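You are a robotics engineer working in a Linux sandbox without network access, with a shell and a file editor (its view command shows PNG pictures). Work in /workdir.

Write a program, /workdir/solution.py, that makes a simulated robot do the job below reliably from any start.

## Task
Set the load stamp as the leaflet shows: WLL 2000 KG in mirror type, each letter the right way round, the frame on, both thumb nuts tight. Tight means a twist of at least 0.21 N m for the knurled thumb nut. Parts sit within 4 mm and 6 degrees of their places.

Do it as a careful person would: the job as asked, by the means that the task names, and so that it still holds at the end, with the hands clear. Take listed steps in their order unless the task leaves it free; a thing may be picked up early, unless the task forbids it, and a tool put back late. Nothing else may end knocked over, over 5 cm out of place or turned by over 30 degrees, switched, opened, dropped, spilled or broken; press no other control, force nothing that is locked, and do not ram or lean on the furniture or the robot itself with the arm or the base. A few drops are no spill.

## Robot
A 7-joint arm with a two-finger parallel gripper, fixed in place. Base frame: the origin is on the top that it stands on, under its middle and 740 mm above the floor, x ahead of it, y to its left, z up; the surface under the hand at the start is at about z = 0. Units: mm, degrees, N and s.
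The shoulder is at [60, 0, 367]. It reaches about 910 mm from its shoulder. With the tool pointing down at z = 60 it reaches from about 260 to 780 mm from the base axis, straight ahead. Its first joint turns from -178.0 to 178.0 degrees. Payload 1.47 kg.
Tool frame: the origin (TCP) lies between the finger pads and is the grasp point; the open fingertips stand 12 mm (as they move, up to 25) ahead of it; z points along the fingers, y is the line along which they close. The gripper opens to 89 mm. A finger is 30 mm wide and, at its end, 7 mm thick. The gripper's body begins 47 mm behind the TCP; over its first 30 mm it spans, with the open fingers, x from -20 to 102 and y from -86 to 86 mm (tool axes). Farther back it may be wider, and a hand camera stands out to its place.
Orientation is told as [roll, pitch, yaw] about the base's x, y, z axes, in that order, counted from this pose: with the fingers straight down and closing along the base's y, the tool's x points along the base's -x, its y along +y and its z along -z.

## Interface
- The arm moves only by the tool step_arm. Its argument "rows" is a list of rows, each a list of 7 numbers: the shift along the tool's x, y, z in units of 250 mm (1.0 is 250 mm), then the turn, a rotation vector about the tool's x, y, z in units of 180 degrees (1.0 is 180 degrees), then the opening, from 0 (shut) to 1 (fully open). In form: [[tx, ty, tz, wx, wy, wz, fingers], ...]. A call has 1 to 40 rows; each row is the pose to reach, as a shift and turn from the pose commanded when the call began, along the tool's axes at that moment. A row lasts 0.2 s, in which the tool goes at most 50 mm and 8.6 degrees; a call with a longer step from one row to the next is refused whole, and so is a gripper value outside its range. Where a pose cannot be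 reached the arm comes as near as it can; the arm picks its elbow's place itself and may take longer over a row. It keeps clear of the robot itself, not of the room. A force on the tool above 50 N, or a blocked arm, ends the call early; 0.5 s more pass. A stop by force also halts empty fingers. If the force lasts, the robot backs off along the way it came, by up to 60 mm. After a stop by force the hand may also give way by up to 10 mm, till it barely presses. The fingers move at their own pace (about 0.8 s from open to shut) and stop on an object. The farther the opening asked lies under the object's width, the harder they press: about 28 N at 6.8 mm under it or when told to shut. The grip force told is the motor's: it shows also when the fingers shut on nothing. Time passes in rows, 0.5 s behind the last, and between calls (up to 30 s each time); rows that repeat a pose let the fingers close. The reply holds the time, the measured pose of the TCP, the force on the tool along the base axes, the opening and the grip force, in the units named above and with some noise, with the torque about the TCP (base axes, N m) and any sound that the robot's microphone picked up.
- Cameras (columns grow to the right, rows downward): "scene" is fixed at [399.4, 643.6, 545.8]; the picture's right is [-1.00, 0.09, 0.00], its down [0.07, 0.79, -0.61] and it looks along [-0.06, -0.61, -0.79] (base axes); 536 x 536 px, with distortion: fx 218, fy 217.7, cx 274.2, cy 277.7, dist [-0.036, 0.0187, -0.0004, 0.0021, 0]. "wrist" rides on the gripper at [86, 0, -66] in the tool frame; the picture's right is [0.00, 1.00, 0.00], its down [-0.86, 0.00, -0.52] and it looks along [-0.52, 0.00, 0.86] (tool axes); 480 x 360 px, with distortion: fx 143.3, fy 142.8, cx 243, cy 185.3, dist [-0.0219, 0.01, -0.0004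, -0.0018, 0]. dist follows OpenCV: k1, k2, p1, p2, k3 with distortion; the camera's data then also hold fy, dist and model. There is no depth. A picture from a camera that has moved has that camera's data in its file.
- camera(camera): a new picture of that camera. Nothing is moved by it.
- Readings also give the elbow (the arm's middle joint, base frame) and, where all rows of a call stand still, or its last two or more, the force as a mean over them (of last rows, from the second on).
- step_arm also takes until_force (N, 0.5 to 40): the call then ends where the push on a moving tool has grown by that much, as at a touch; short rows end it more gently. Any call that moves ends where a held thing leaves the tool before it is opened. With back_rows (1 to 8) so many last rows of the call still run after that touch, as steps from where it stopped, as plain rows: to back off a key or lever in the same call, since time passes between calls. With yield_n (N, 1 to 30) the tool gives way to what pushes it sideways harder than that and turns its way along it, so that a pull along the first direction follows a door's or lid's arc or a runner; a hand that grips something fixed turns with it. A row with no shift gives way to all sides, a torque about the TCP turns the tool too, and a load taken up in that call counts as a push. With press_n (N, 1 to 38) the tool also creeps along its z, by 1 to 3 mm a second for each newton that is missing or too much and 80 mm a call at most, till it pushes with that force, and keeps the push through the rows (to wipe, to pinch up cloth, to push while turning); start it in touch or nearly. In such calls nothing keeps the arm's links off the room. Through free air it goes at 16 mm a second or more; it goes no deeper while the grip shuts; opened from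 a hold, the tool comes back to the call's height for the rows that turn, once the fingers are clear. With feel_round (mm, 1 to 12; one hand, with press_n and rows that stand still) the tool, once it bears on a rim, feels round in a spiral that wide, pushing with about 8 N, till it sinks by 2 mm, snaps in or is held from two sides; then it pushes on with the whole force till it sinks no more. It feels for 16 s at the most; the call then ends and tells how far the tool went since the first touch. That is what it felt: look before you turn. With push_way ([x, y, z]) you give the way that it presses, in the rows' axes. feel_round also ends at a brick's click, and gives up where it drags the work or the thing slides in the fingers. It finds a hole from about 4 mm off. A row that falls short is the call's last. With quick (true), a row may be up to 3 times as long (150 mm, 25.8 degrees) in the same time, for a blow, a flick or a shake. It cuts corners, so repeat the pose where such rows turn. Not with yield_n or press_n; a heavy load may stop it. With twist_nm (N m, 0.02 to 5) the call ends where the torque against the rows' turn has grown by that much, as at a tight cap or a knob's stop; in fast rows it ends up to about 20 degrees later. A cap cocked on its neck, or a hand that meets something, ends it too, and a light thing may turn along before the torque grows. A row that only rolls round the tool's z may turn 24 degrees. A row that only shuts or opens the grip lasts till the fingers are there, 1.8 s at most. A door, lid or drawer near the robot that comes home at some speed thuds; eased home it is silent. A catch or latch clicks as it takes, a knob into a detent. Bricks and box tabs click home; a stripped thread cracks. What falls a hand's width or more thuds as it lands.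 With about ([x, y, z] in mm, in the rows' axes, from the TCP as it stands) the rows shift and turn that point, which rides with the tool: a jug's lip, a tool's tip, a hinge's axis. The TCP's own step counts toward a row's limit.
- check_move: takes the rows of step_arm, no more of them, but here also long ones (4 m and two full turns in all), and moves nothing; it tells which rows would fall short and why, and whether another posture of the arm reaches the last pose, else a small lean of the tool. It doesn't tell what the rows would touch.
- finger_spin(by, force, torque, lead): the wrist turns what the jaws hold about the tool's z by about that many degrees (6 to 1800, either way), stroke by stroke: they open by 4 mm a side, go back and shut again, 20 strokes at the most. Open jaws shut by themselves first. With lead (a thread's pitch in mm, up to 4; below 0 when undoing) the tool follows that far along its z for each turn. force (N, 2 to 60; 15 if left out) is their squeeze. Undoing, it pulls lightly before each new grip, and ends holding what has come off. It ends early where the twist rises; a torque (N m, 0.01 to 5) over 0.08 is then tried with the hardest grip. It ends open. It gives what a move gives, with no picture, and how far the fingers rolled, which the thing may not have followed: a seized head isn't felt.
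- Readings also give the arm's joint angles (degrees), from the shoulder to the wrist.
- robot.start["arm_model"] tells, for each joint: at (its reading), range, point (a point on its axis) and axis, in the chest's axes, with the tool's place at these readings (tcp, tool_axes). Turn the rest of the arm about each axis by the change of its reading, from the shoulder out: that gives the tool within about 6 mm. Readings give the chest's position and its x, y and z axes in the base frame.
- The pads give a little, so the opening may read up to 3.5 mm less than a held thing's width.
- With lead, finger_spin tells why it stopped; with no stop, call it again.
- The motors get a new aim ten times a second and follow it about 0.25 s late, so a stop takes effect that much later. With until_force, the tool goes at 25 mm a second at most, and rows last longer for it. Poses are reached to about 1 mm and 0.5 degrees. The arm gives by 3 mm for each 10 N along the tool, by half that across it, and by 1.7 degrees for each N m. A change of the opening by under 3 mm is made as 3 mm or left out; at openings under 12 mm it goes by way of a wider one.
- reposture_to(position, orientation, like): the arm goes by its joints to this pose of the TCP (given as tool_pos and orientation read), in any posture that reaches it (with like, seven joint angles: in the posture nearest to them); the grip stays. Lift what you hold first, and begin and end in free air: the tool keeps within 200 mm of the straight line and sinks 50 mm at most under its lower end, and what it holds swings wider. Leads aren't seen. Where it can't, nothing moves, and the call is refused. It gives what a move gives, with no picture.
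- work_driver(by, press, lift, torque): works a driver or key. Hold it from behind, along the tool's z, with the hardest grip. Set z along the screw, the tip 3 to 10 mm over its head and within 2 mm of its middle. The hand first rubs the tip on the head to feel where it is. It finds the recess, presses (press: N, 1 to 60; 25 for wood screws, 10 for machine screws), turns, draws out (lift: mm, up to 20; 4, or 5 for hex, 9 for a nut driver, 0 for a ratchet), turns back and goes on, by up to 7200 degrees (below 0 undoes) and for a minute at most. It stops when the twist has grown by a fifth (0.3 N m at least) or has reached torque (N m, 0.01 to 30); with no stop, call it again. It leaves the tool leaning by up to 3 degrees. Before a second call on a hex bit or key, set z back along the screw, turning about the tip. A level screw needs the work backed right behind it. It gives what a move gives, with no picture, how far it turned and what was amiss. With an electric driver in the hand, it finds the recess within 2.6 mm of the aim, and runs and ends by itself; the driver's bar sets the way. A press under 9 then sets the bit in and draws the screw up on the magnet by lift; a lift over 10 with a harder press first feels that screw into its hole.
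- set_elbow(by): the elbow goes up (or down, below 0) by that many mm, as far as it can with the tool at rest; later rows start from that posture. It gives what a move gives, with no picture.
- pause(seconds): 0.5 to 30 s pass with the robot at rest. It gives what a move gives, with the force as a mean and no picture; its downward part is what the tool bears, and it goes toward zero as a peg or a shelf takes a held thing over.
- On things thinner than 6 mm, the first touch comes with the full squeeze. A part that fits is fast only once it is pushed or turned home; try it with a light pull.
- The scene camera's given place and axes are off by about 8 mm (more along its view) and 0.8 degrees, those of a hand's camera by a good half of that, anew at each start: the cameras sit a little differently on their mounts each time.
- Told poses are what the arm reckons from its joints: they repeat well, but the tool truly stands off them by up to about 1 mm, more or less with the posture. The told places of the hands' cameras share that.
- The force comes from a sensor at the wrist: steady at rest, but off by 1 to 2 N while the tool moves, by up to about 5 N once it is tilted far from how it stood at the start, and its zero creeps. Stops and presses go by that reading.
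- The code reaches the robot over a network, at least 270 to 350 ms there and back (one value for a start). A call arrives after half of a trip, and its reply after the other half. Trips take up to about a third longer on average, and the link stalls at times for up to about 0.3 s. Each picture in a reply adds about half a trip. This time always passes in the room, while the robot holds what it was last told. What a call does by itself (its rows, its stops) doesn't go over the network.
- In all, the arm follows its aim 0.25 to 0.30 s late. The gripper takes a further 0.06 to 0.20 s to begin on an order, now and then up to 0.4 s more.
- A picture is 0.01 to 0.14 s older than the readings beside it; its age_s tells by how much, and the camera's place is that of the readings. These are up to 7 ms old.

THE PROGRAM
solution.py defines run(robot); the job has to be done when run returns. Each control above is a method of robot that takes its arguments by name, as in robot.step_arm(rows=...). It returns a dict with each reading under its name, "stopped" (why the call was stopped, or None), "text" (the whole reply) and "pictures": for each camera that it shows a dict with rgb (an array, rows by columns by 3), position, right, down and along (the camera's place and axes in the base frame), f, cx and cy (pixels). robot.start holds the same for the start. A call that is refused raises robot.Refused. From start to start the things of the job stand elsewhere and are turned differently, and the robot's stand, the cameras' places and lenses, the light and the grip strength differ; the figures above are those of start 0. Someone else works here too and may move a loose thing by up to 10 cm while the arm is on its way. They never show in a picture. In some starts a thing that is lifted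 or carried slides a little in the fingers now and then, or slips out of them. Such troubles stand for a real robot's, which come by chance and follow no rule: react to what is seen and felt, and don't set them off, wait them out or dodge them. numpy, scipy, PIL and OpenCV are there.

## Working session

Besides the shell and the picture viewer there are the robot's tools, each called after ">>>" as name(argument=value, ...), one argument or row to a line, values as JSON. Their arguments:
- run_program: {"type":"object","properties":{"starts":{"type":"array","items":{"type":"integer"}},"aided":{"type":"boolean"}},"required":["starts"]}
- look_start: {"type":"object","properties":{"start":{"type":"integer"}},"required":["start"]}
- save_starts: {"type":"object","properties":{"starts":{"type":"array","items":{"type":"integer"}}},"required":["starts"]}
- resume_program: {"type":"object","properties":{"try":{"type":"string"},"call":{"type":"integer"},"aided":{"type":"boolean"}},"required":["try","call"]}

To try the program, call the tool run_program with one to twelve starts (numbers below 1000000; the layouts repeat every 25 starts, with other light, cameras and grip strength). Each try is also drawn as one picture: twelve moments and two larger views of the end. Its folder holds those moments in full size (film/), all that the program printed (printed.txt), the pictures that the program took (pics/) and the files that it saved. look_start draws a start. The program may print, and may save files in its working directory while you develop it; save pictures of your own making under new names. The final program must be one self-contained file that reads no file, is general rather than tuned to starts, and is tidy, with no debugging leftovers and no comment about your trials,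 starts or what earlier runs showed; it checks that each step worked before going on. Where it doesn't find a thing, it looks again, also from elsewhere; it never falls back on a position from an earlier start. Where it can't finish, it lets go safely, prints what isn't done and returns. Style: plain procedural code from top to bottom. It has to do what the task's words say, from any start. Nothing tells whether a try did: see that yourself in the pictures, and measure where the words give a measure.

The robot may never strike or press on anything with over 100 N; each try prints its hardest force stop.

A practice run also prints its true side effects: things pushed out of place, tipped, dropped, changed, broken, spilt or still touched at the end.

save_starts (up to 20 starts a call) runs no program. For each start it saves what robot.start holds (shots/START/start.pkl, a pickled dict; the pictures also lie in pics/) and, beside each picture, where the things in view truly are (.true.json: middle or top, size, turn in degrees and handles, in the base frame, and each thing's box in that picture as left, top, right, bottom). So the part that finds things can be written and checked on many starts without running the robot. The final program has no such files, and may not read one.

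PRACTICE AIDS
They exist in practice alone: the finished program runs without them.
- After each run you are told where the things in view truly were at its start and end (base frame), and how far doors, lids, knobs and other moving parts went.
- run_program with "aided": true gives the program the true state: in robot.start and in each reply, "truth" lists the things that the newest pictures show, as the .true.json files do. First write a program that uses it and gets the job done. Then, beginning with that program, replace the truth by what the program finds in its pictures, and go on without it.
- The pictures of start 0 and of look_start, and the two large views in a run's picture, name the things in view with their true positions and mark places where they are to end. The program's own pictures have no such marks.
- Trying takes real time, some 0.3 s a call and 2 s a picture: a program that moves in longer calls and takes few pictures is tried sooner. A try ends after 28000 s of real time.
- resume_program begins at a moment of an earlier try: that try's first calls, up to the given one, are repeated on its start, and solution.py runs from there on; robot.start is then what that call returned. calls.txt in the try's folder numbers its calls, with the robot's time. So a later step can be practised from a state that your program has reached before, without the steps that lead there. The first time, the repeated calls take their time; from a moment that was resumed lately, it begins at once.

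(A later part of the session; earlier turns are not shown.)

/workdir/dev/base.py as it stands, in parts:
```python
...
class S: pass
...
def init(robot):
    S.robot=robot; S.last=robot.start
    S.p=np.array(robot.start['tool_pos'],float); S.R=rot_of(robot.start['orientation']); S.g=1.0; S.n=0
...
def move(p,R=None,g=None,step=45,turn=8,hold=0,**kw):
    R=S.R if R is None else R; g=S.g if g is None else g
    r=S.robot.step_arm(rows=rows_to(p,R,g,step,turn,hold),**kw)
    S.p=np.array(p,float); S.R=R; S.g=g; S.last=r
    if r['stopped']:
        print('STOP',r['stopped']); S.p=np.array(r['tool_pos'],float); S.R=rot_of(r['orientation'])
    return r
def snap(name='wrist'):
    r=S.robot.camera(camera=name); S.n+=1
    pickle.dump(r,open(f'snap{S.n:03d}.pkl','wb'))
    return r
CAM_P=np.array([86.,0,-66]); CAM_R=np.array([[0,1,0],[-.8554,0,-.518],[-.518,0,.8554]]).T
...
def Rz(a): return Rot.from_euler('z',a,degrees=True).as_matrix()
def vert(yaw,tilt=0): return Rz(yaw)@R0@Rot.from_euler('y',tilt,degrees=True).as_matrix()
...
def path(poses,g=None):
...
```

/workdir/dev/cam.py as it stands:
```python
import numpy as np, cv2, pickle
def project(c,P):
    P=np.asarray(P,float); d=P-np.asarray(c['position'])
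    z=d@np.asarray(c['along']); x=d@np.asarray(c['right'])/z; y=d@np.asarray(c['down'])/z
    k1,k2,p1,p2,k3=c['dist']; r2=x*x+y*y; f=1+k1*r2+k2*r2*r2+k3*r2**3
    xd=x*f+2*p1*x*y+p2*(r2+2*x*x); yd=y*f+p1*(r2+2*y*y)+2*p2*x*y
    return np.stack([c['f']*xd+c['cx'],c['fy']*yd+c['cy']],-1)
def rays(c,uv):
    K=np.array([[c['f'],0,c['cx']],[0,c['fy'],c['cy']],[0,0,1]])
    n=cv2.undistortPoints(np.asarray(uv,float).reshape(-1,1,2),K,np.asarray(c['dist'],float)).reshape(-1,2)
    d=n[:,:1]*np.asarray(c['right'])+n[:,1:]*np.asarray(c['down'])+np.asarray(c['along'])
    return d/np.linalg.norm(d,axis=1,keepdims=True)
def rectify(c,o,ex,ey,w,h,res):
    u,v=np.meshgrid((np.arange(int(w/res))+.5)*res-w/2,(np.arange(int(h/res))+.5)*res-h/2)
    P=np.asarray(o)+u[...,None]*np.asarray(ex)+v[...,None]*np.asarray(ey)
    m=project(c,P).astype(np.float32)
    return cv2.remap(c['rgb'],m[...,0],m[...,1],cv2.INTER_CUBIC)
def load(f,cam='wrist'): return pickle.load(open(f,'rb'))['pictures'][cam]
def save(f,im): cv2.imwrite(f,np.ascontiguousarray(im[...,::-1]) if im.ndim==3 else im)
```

View /workdir/tmp/a.png

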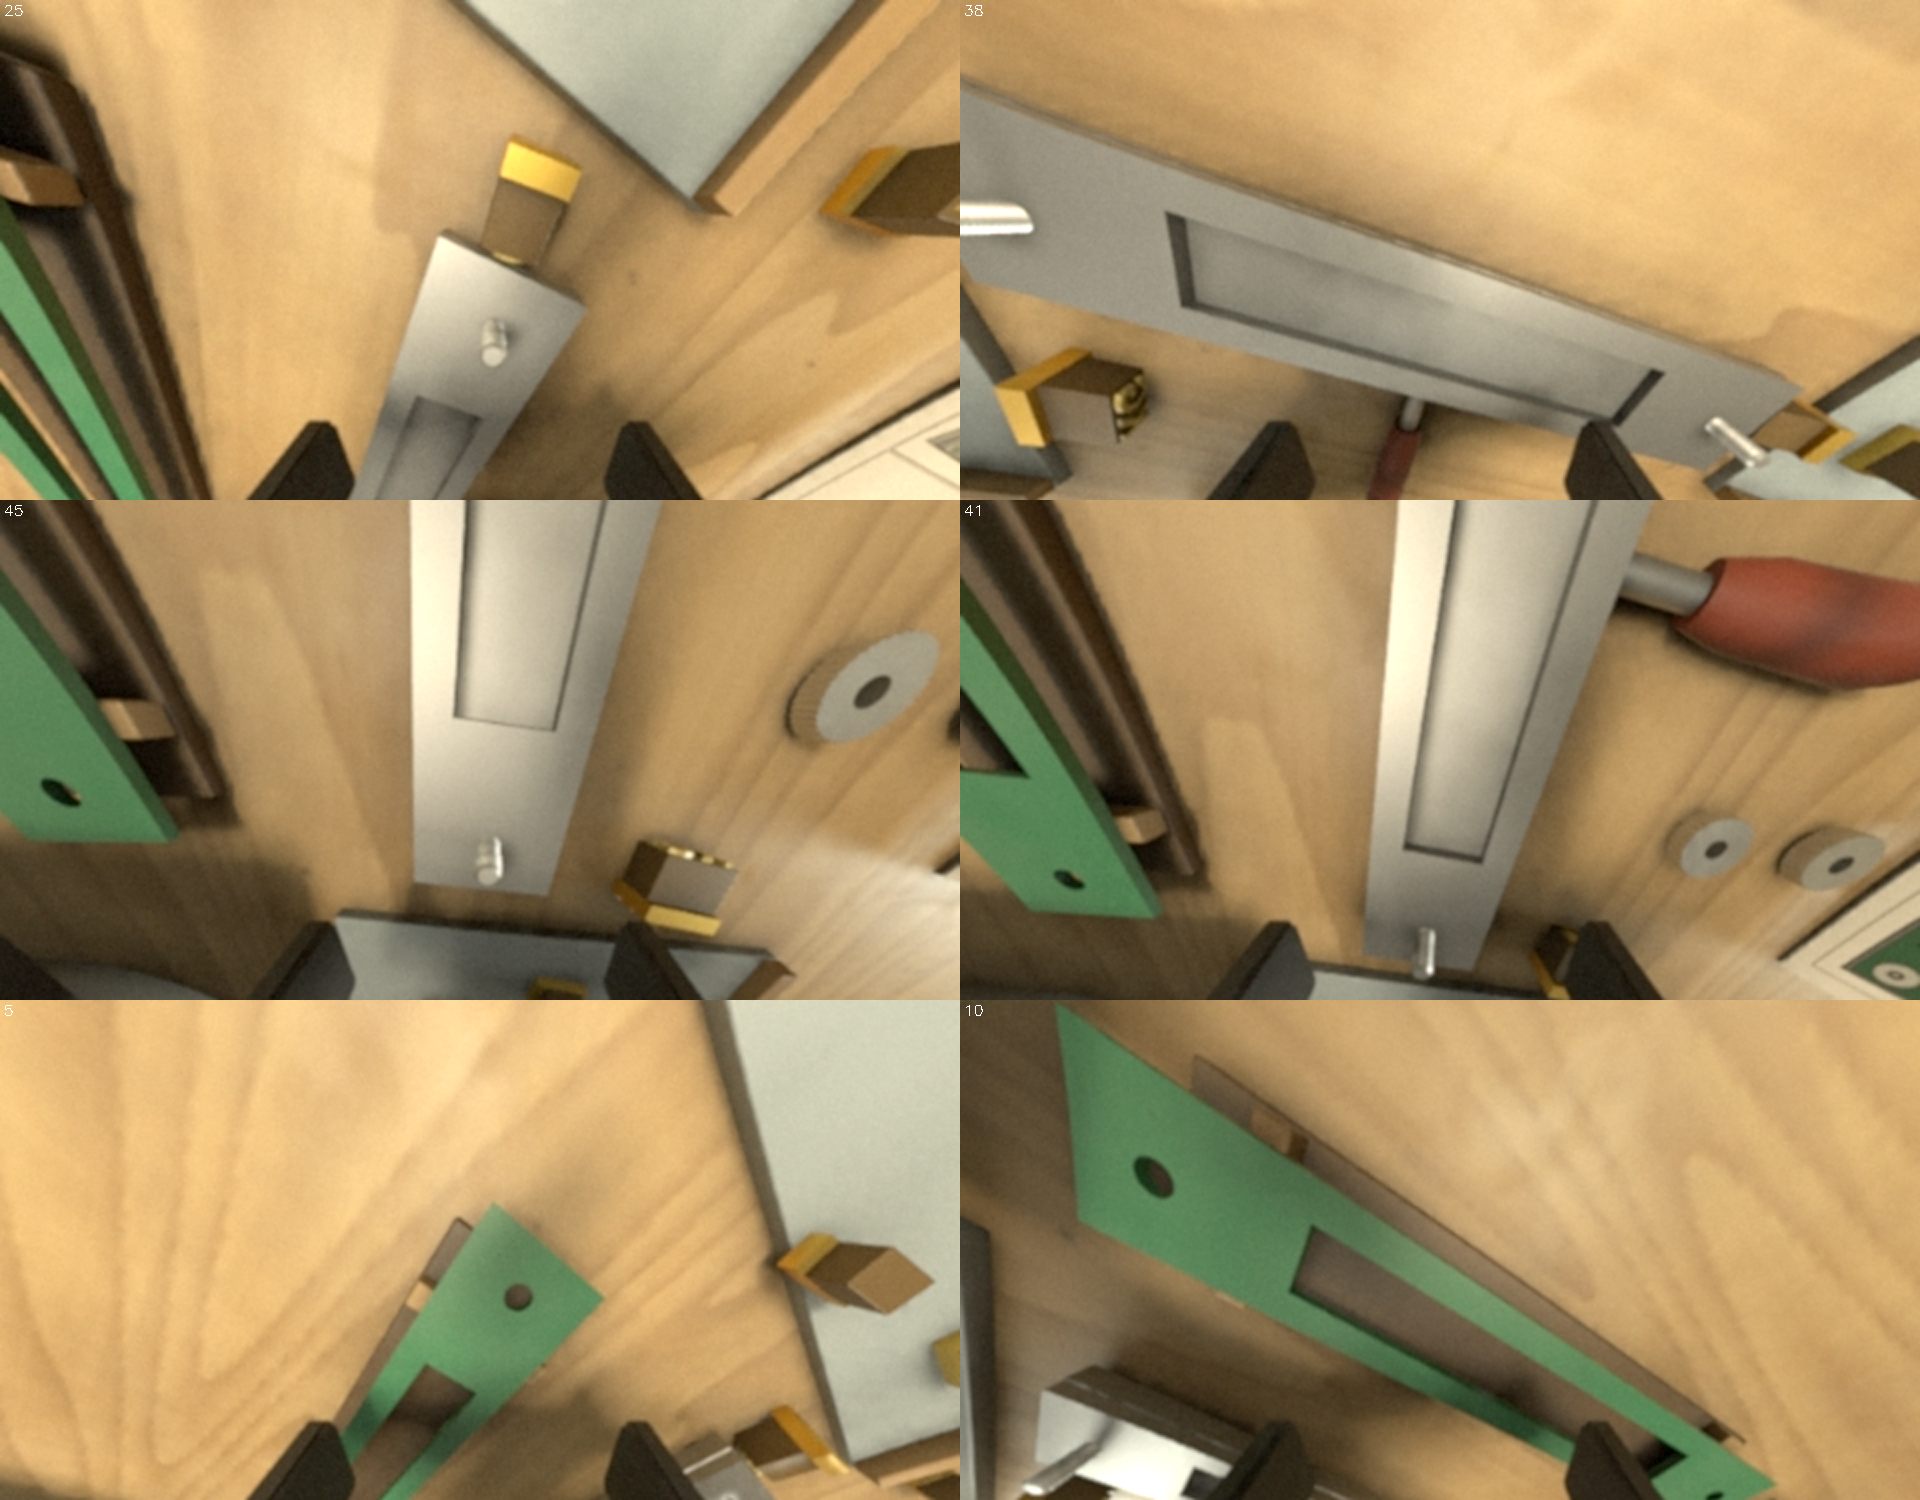

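```bash
cd /workdir; python3 - <<'E'
import sys,re; sys.path.insert(0,'dev')
from cam import *
t=[]
hy=np.radians(-92); hu=np.array([np.cos(hy),np.sin(hy),0]); hv=np.array([-np.sin(hy),np.cos(hy),0]); hc=np.array([302,346,0.])-51*hv
fy=np.radians(-85); fu=np.array([np.cos(fy),np.sin(fy),0]); fv=np.array([-np.sin(fy),np.cos(fy),0]); fc=np.array([101,355,0.])
for n,o,u,v,z in [(35,hc,hu,hv,18),(36,hc,hu,hv,18),(37,hc,hu,hv,18),(38,hc,hu,hv,18),(9,fc,fu,fv,26),(10,fc,fu,fv,26)]:
    c=load(f'runs/005_start21/snap{n:03d}.pkl')
    a=rectify(c,o+[0,0,z],u,-v,320,70,0.25).astype(float)
    im=np.clip((a/np.percentile(a,99.5))**0.8*255,0,255).astype(np.uint8)
    for x in range(-150,151,10): cv2.line(im,(640+x*4,0),(640+x*4,12 if x%50 else 25),(255,0,0))
    for y in range(-30,31,5): cv2.line(im,(630,140+y*4),(650 if y%10==0 else 640,140+y*4),(255,0,0))
    cv2.putText(im,str(n),(3,45),0,0.5,(255,255,255),1); t.append(im)
save('tmp/a.png',np.vstack(t))
E
```

```text
(no output)
```

View /workdir/tmp/a.png

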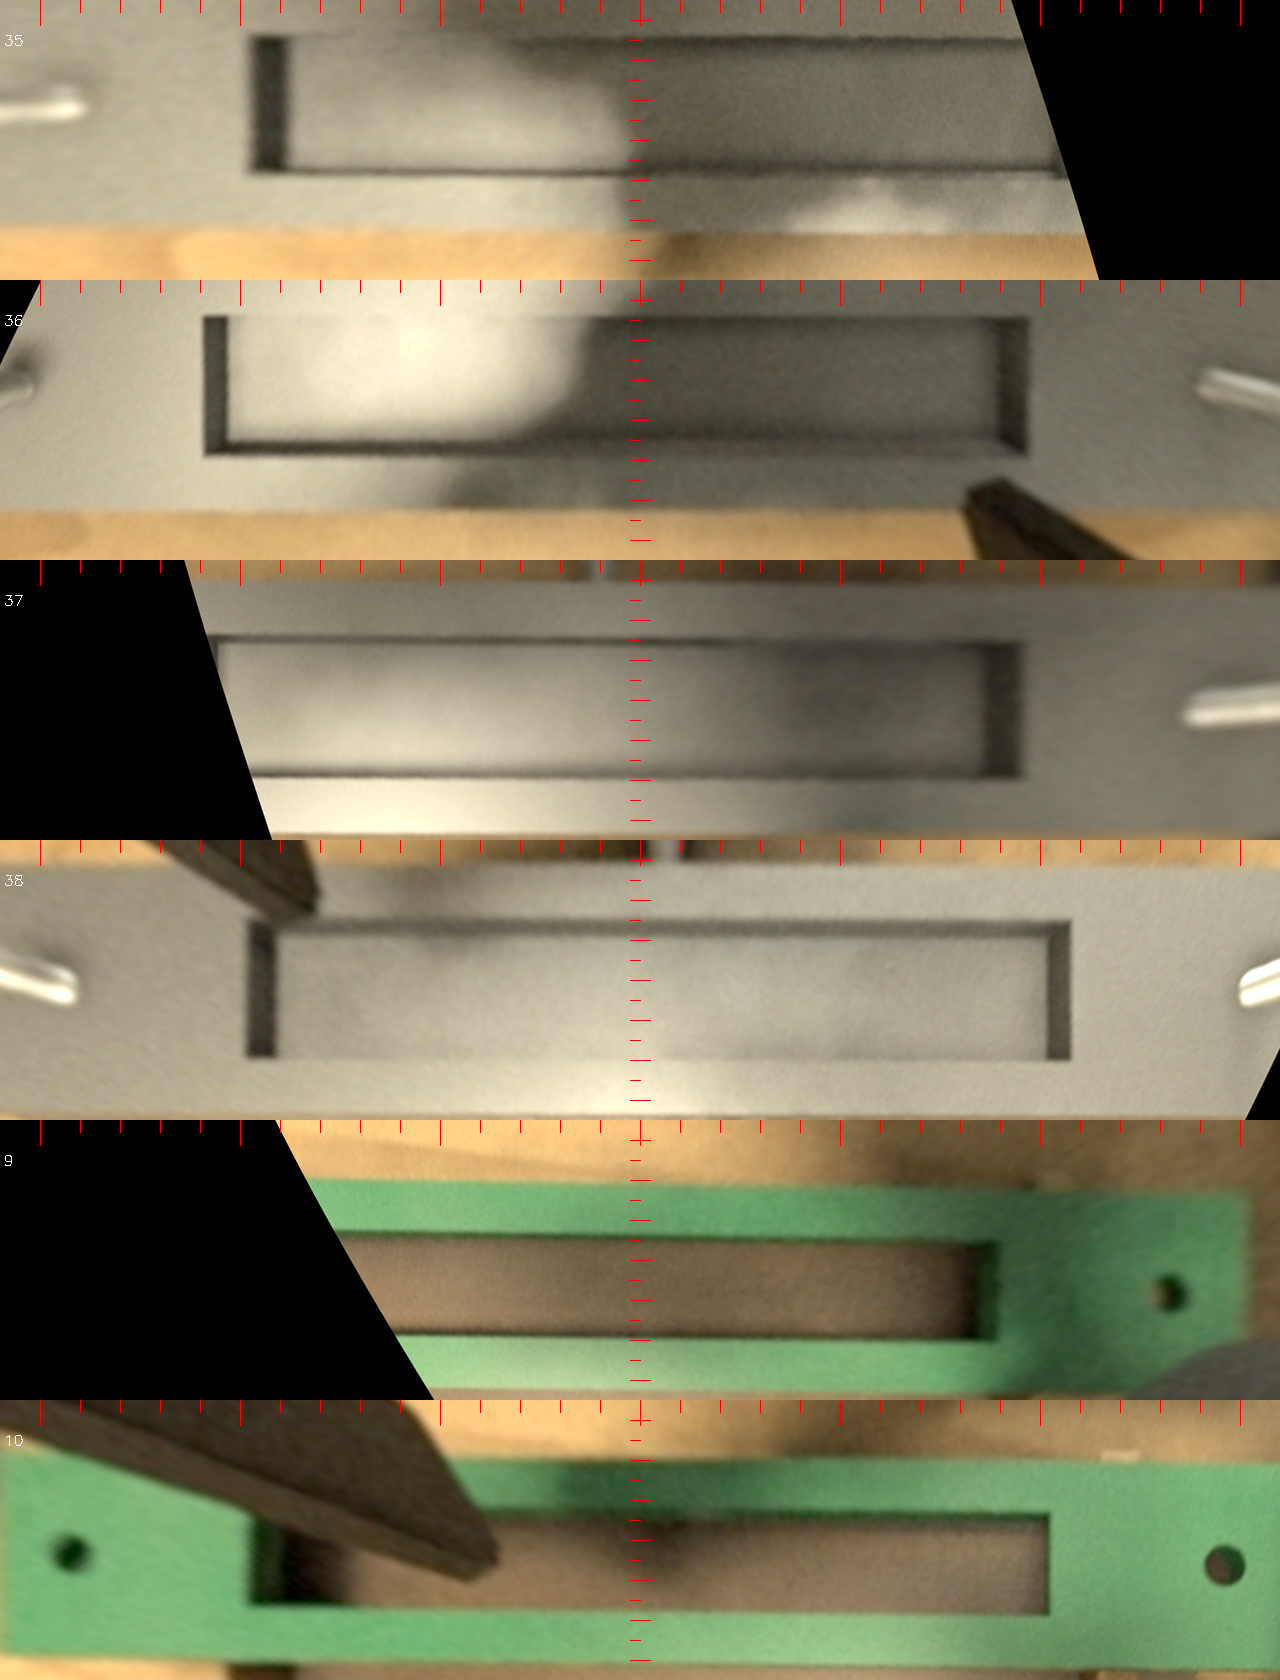

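```bash
cd /workdir; cat > dev/dims1.py <<'E'
import sys,re; sys.path.insert(0,'dev')
from cam import *
from scipy.spatial.transform import Rotation as Rot
from scipy.optimize import least_squares
from scipy.ndimage import gaussian_filter1d
run='runs/005_start21'
pics=[load(f'{run}/snap{n:03d}.pkl') for n in range(1,67)]
def corr(c,m):
    R=np.array([c['right'],c['down'],c['along']]).T; R=Rot.from_matrix(R).as_matrix()
    R2=R@Rot.from_rotvec(np.radians(m[3:])).as_matrix()
    return dict(c,position=c['position']+R@m[:3],right=R2[:,0],down=R2[:,1],along=R2[:,2])
def rect(n,out):
    # unit coords, normals
    P=[];N=[]
    for s in (1,-1):
        for a in np.linspace(-1,1,n[0]+2)[1:-1]: P.append((a,s));N.append((0,s*out))
        for a in np.linspace(-1,1,n[1]+2)[1:-1]: P.append((s,a));N.append((s*out,0))
    return np.array(P),np.array(N,float)
ro=rect((50,8),1); ri=rect((32,4),-1)
ang=np.radians(np.arange(0,360,20)); circ=np.stack([np.cos(ang),np.sin(ang)],1)
names='fx fy fa hx hy ha FL FW WL WW HX HR HL HW HZ bias FZ'.split()
x0=np.array([0,0,0,0,0,0, 101,355,-85, 251,347.8,-92, 146,23,92,11.5,133,4.5, 150,28,20, 0,26.])
def model(x):
    d=dict(zip(names,x[6:]))
    def w(P,N,x,y,a,z):
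        R=Rot.from_euler('z',a,degrees=True).as_matrix()
        return np.c_[P,np.zeros(len(P))]@R.T+[x,y,z],np.c_[N,np.zeros(len(P))]@R.T
    Pf=np.vstack([ro[0]*[d['FL'],d['FW']],ri[0]*[d['WL'],d['WW']],circ*d['HR']+[d['HX'],0],circ*d['HR']-[d['HX'],0]]); Nf=np.vstack([ro[1],ri[1],-circ,-circ])
    a,b=w(Pf,Nf,d['fx'],d['fy'],d['fa'],d['FZ']); c,e=w(ro[0]*[d['HL'],d['HW']],ro[1],d['hx'],d['hy'],d['ha'],d['HZ'])
    return np.vstack([a,c]),np.vstack([b,e]),np.r_[np.zeros(len(a)),np.ones(len(c))]
def measure(c,P,N,kind,rng,fine):
    uv=project(c,P); T=np.cross(N,[0,0,1]); t=project(c,P+T*.1)-uv; t/=np.linalg.norm(t,axis=1,keepdims=True)
    n=np.stack([t[:,1],-t[:,0]],1); n*=np.sign(((project(c,P+N*.1)-uv)*n).sum(1))[:,None]
    v=c['position']-P; dist=np.linalg.norm(v,axis=1)
    ok=(uv[:,0]>8)&(uv[:,0]<472)&(uv[:,1]>8)&(uv[:,1]<200)&((v@c['along'])<-0.35*dist)&(dist<260)
    if fine: ok&=((v*N).sum(1)<0)
    i=np.where(ok)[0]
    if not len(i): return i,uv[i],n[i]
    s=np.arange(-rng-4,rng+4.01,.25)
    m=(uv[i,None]+s[None,:,None]*n[i,None]).astype(np.float32)
    img=c['rgb'].astype(np.float32)
    prof=np.mean([cv2.remap(img,(m[...,0]+k*t[i,0:1]).astype(np.float32),(m[...,1]+k*t[i,1:2]).astype(np.float32),cv2.INTER_CUBIC) for k in (-1,0,1)],0)
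    L=np.log(np.maximum(prof,0)+5); f=np.where(kind[i,None]==0,L[...,1]-L[...,0],L[...,2]-L[...,0])
    g=-gaussian_filter1d(f,4,axis=1,order=1)*4; k=g[:,16:-16].argmax(1)+16; r=np.arange(len(i))
    good=g[r,k]>0.07; off=s[k]
    if fine:
        cin=prof[r,k-12]; cout=prof[r,k+12]; d=cin-cout
        w=np.arange(-12,13); a=((prof[r[:,None],k[:,None]+w]-cout[:,None])*d[:,None]).sum(2)/(d*d).sum(1)[:,None]
        off=off+(np.trapezoid(a,dx=.25,axis=1)-3); good&=np.linalg.norm(d,axis=1)>20
    return i[good],(uv[i]+off[:,None]*n[i])[good],n[i][good]
def solve(x,free,rng,fine):
    P,N,kind=model(x); obs=[(c,)+measure(corr(c,x[:6]),P,N,kind,rng,fine) for c in pics]; obs=[o for o in obs if len(o[1])>3]
    def res(y):
        z=x.copy(); z[free]=y; P,_,_=model(z)
        return np.concatenate([((project(corr(c,z[:6]),P[i])-uv)*n).sum(1)+z[21] for c,i,uv,n in obs])
    s=least_squares(res,x[free],loss='cauchy',f_scale=max(.3,rng/8),max_nfev=12); x=x.copy(); x[free]=s.x
    print(rng,len(s.fun),np.median(abs(s.fun)).round(3),x[:6].round(2),dict(zip(names,x[6:].round(2).tolist())))
    return x
if __name__=='__main__':
    x=x0
    for rng in (14,10,6): x=solve(x,list(range(12)),rng,False)
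    x=solve(x,list(range(12))+[14,15,16,17,18,19,20],4,False)
    for _ in range(2): x=solve(x,list(range(12))+[14,15,16,17,18,19,20,21],2,True)
    np.save('tmp/x21.npy',x)
    x=solve(x,list(range(23)),2,True)
E
time python3 dev/dims1.py
```

```text
14 1977 1.407 [ 1.68  6.05 14.59  0.21  0.44  0.12] {'fx': 101.32, 'fy': 355.16, 'fa': -85.32, 'hx': 253.74, 'hy': 348.03, 'ha': -91.99, 'FL': 146.0, 'FW': 23.0, 'WL': 92.0, 'WW': 11.5, 'HX': 133.0, 'HR': 4.5, 'HL': 150.0, 'HW': 28.0, 'HZ': 20.0, 'bias': 0.0, 'FZ': 26.0}
10 2453 1.069 [2.14e+00 6.85e+00 1.72e+01 5.20e-01 2.10e-01 1.00e-02] {'fx': 101.5, 'fy': 355.34, 'fa': -85.37, 'hx': 253.96, 'hy': 347.88, 'ha': -91.98, 'FL': 146.0, 'FW': 23.0, 'WL': 92.0, 'WW': 11.5, 'HX': 133.0, 'HR': 4.5, 'HL': 150.0, 'HW': 28.0, 'HZ': 20.0, 'bias': 0.0, 'FZ': 26.0}
6 2260 0.902 [ 1.7   5.8  17.79 -0.06  0.47 -0.03] {'fx': 101.59, 'fy': 354.79, 'fa': -85.34, 'hx': 253.96, 'hy': 347.98, 'ha': -91.98, 'FL': 146.0, 'FW': 23.0, 'WL': 92.0, 'WW': 11.5, 'HX': 133.0, 'HR': 4.5, 'HL': 150.0, 'HW': 28.0, 'HZ': 20.0, 'bias': 0.0, 'FZ': 26.0}
4 2116 0.551 [ 2.74  6.09 16.13 -0.16  0.06 -0.26] {'fx': 101.43, 'fy': 354.87, 'fa': -85.35, 'hx': 253.95, 'hy': 348.26, 'ha': -91.94, 'FL': 146.0, 'FW': 23.0, 'WL': 89.23, 'WW': 10.36, 'HX': 128.61, 'HR': 1.48, 'HL': 149.65, 'HW': 27.53, 'HZ': 22.74, 'bias': 0.0, 'FZ': 26.0}
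2 1233 0.187 [ 3.13  4.78 15.65 -0.59 -0.06 -0.26] {'fx': 101.15, 'fy': 355.29, 'fa': -85.36, 'hx': 253.73, 'hy': 348.23, 'ha': -91.96, 'FL': 146.0, 'FW': 23.0, 'WL': 89.74, 'WW': 11.81, 'HX': 129.1, 'HR': 3.82, 'HL': 149.1, 'HW': 26.99, 'HZ': 22.69, 'bias': 0.05, 'FZ': 26.0}
2 1262 0.189 [ 3.11  4.77 15.66 -0.58 -0.05 -0.25] {'fx': 101.13, 'fy': 355.33, 'fa': -85.38, 'hx': 253.73, 'hy': 348.22, 'ha': -91.97, 'FL': 146.0, 'FW': 23.0, 'WL': 89.7, 'WW': 11.83, 'HX': 128.97, 'HR': 4.33, 'HL': 149.15, 'HW': 27.02, 'HZ': 22.61, 'bias': 0.03, 'FZ': 26.0}
2 1251 0.184 [ 3.07 17.75 -5.91 -0.62 -0.04 -0.25] {'fx': 101.13, 'fy': 355.27, 'fa': -85.37, 'hx': 253.71, 'hy': 348.21, 'ha': -91.96, 'FL': 146.0, 'FW': 22.93, 'WL': 89.72, 'WW': 11.88, 'HX': 129.01, 'HR': 4.44, 'HL': 149.14, 'HW': 26.98, 'HZ': 47.78, 'bias': 0.1, 'FZ': 51.19}
real	0m5.401s
user	0m9.773s
sys	0m0.094s
```

```bash
cd /workdir; cat > tmp/v.py <<'E'
import sys,re; sys.path.insert(0,'dev')
from dims1 import *
x=np.load('tmp/x21.npy'); C=[None]+[corr(c,x[:6]) for c in pics]
def axes(a): a=np.radians(a); return np.array([np.cos(a),np.sin(a),0]),np.array([-np.sin(a),np.cos(a),0])
hu,hv=axes(x[11]); hc=np.array([x[9],x[10],0]); Z=np.array([0,0,1.])
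def tile(n,o,u,v,w,h,res=0.125,grid=5):
    a=rectify(C[n],o,u,-v,w,h,res).astype(float)
    im=np.clip((a/np.percentile(a,99.5))**0.8*255,0,255).astype(np.uint8)
    H,W=im.shape[:2]
    for i in range(-40,41):
        for j in range(-40,41):
            p=(int(round(W/2+i*grid/res-.5)),int(round(H/2+j*grid/res-.5)))
            if 0<=p[0]<W and 0<=p[1]<H: cv2.circle(im,p,1 if i or j else 3,(255,0,0) if i%2==0 and j%2==0 else (0,0,255),-1)
    cv2.putText(im,str(n),(3,15),0,0.5,(255,255,255),1); return im
def mont(t,k): 
    while len(t)%k: t.append(t[0]*0)
    save('tmp/a.png',np.vstack([np.hstack(t[r*k:r*k+k]) for r in range(len(t)//k)]))
E
python3 - <<'E'
exec(open('tmp/v.py').read())
t=[tile(n,hc-hu*120+Z*22.6,hu,hv,80,60,0.17) for n in (23,24,25,26,27,28,29,30)]+[tile(n,hc+hu*120+Z*22.6,hu,hv,80,60,0.17) for n in (39,40,41,42)]
mont(t,4)
E
```

```text
(no output)
```

View /workdir/tmp/a.png

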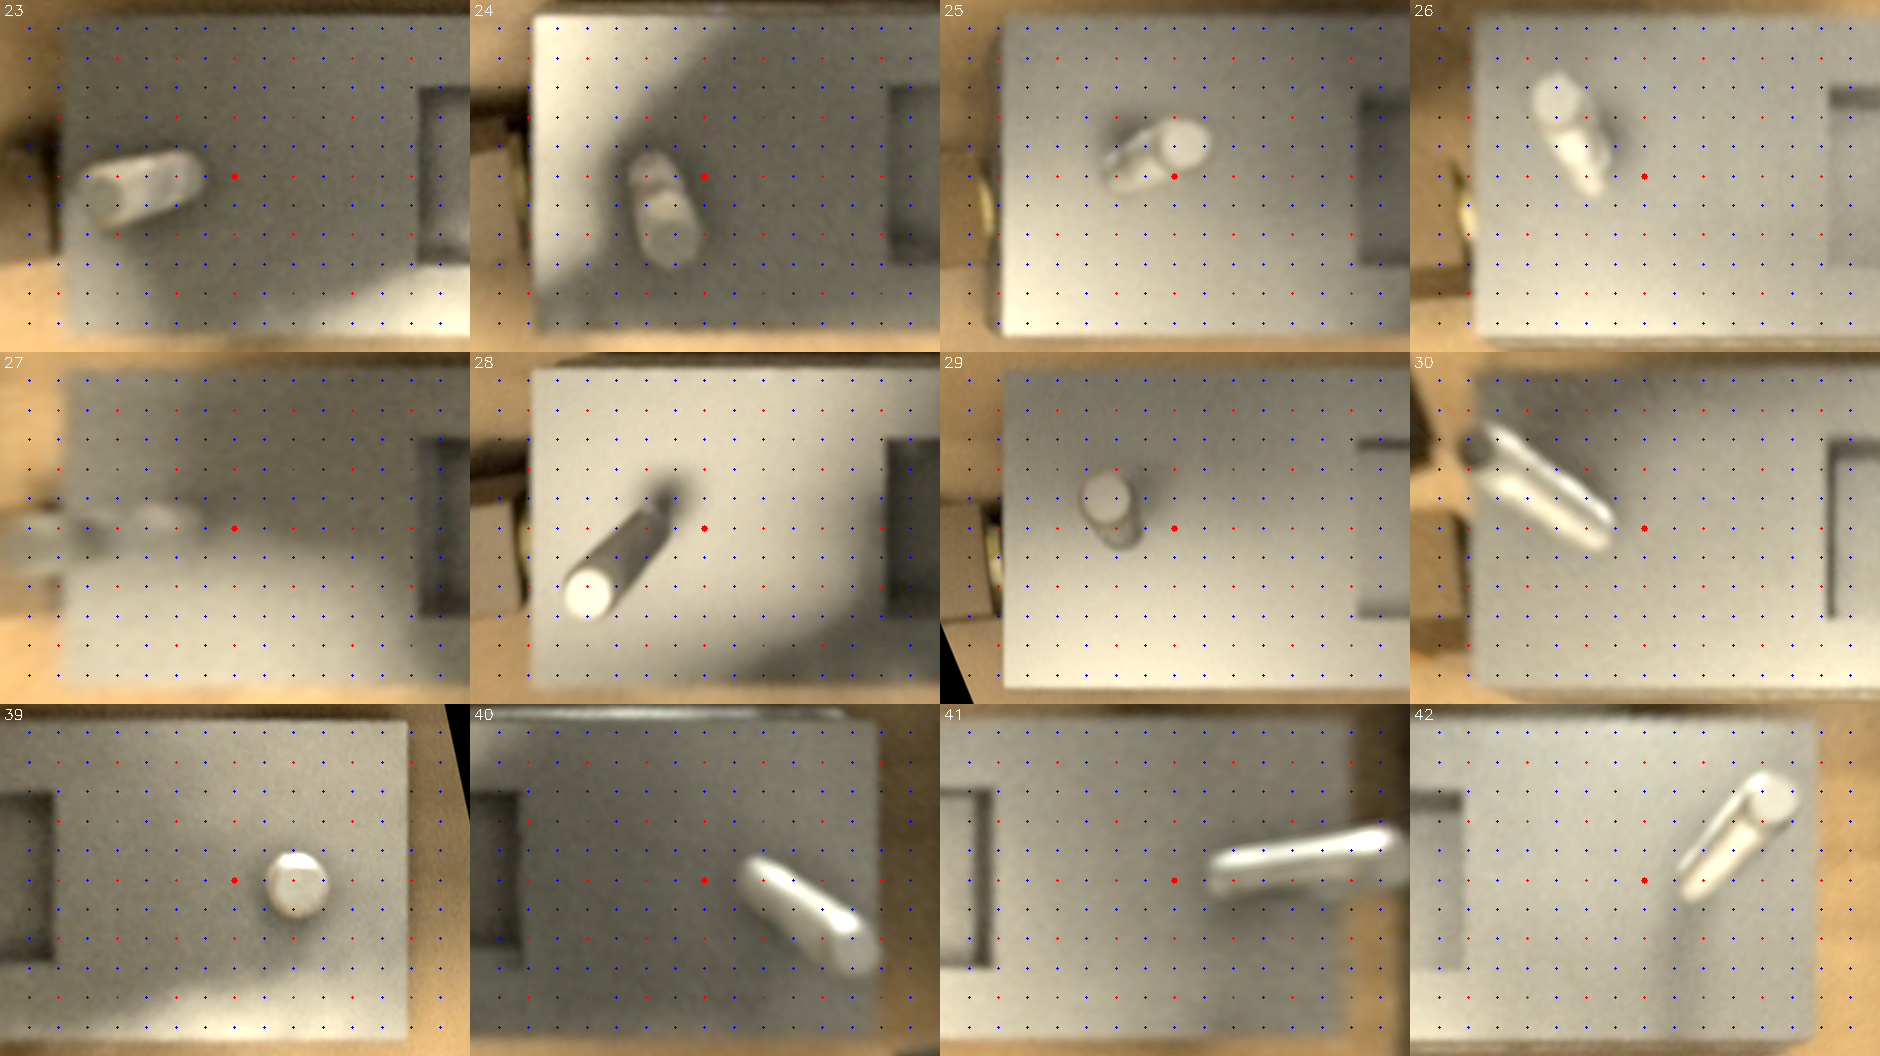

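```bash
cd /workdir; python3 - <<'E'
exec(open('tmp/v.py').read())
t=[]
def B(ns,c,a,z):
    u,v=axes(a)
    for n in ns: t.append(tile(n,np.array([*c,z]),u,v,40,44,0.17,grid=5))
B((57,58,59,60),(298,121),78,39.5); B((63,64,65,66),(368,-69),-55,30.5)
B((31,32,33,34),(365,564),-84,30.5); B((15,16,17,18),(253,590),-91,39.5)
B((11,12,13,14),(170,561),-76,31); B((1,2),(102,681),-34,39.5); B((61,62),(300,-36),59,16)
B((47,48,49,50),(362,277),0,13); B((53,54,55,56),(331,204),-9,26)
B((57,58,59,60),(298,121),78,15); B((63,64,65,66),(368,-69),-55,6)
mont(t,8)
E
```

```text
(no output)
```

View /workdir/tmp/a.png

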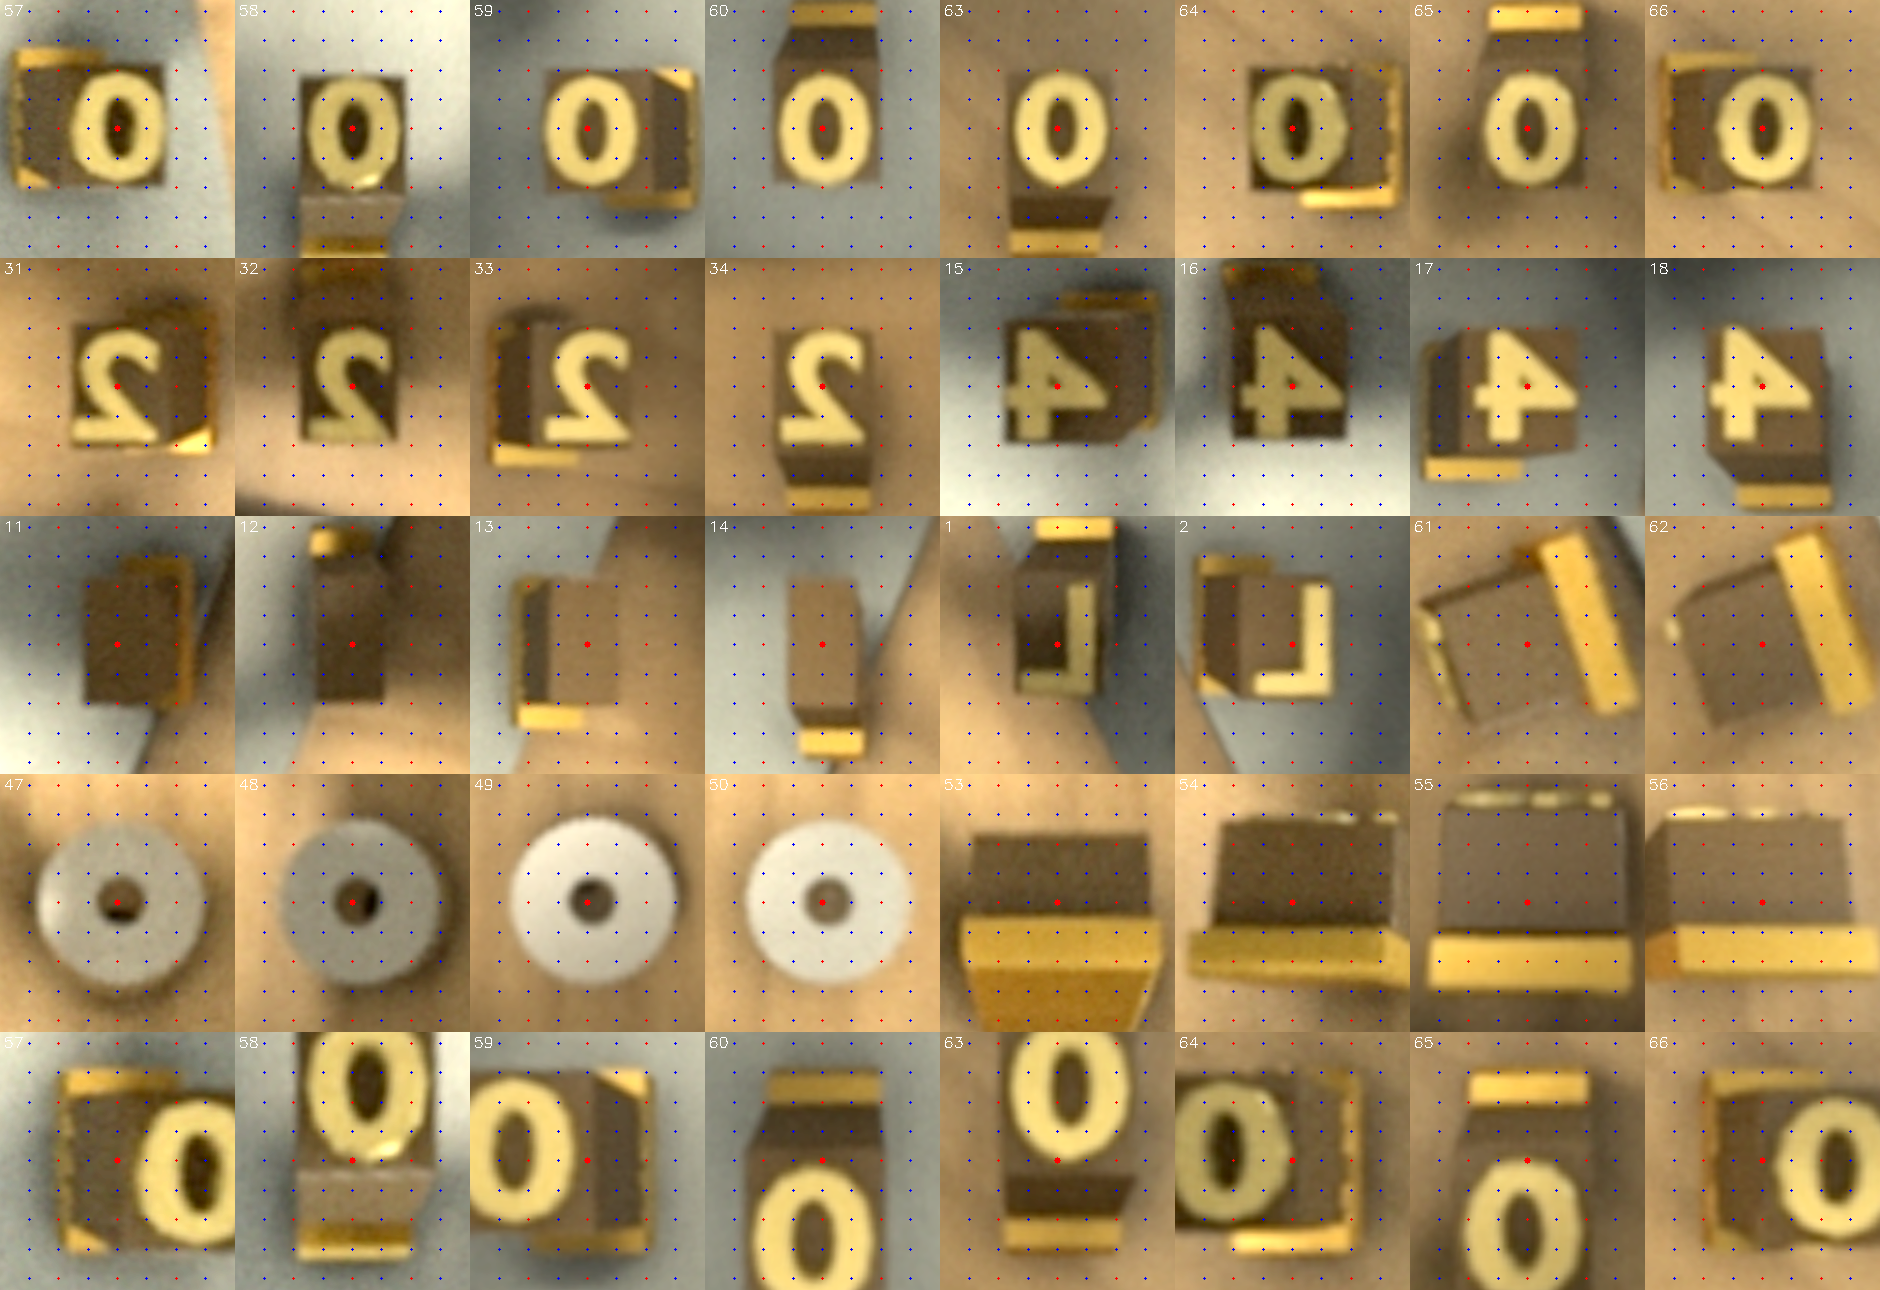

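```bash
cd /workdir
python3 - <<'E'
exec(open('tmp/v.py').read())
from base import rot_of
r=pickle.load(open('runs/005_start21/snap033.pkl','rb'))
c=pics[32]; Rc=Rot.from_matrix(np.array([c['right'],c['down'],c['along']]).T).as_matrix()
from base import CAM_R,CAM_P
Rt=Rc@CAM_R.T; pt=c['position']-Rt@CAM_P
# average over many pictures for less noise
avg=np.mean([p['rgb'].astype(float) for p in pics],0); C[33]=dict(C[33],rgb=np.clip((avg/140)**0.6*255,0,255).astype(np.uint8))
t=[tile(33,pt+Rt[:,1]*y-Rt[:,2]*15,Rt[:,0],-Rt[:,2],70,80,0.125) for y in (-44.4,44.4)]
im=cv2.resize(C[33]['rgb'][190:,:],None,fx=4,fy=4,interpolation=cv2.INTER_CUBIC)[:640,400:1520]
save('tmp/a.png',np.vstack([np.hstack(t),im]))
E
cat dev/base.py > solution.py; cat >> solution.py <<'E'
def show(r,tag=''): print(tag,r['t'],r['tool_pos'],r['orientation'],'F',r['wrist_force'],r['torque'],'o',r['opening'],r['stopped'])
def run(robot):
    init(robot)
    P=np.array([0,520.,120])
    for like in ([96,10,0,130,0,40,0],[60,10,40,130,-20,40,0]):
        r=robot.reposture_to(position=list(P),orientation=[0,0,-83.],like=like); show(r); print(r['text'])
    r=robot.reposture_to(position=list(P),orientation=[0,0,-83.],like=[96,10,0,130,0,40,0]); show(r); print(r['joint angles'])
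    S.p=P; S.R=vert(-83)
    show(robot.pause(seconds=1))
    for d in (0.2,0.2,0.2,0.2,0.5,-0.2,-0.2,-0.5,0,0):
        r=move(S.p+[d,0,0],hold=1); show(r,S.p)
    for d in (0.1,0.1,0.2,-0.1,-0.2):
        r=move(S.p,Rz(d)@S.R,hold=1); show(r,d)
    for o in (89,70,55,46,30,22,12,0):
        r=move([0,520,32],g=o/89,hold=4); show(r,'open %d'%o)
        r=move([0,520,5],step=2,until_force=3); show(r,'  touch')
        show(robot.pause(seconds=.5),'  pause')
        r=move(S.p-[0,0,1],hold=2); show(r,'  +1mm')
        move([0,520,32]); snap()
    print(r['text'])
E
```

```text
(no output)
```

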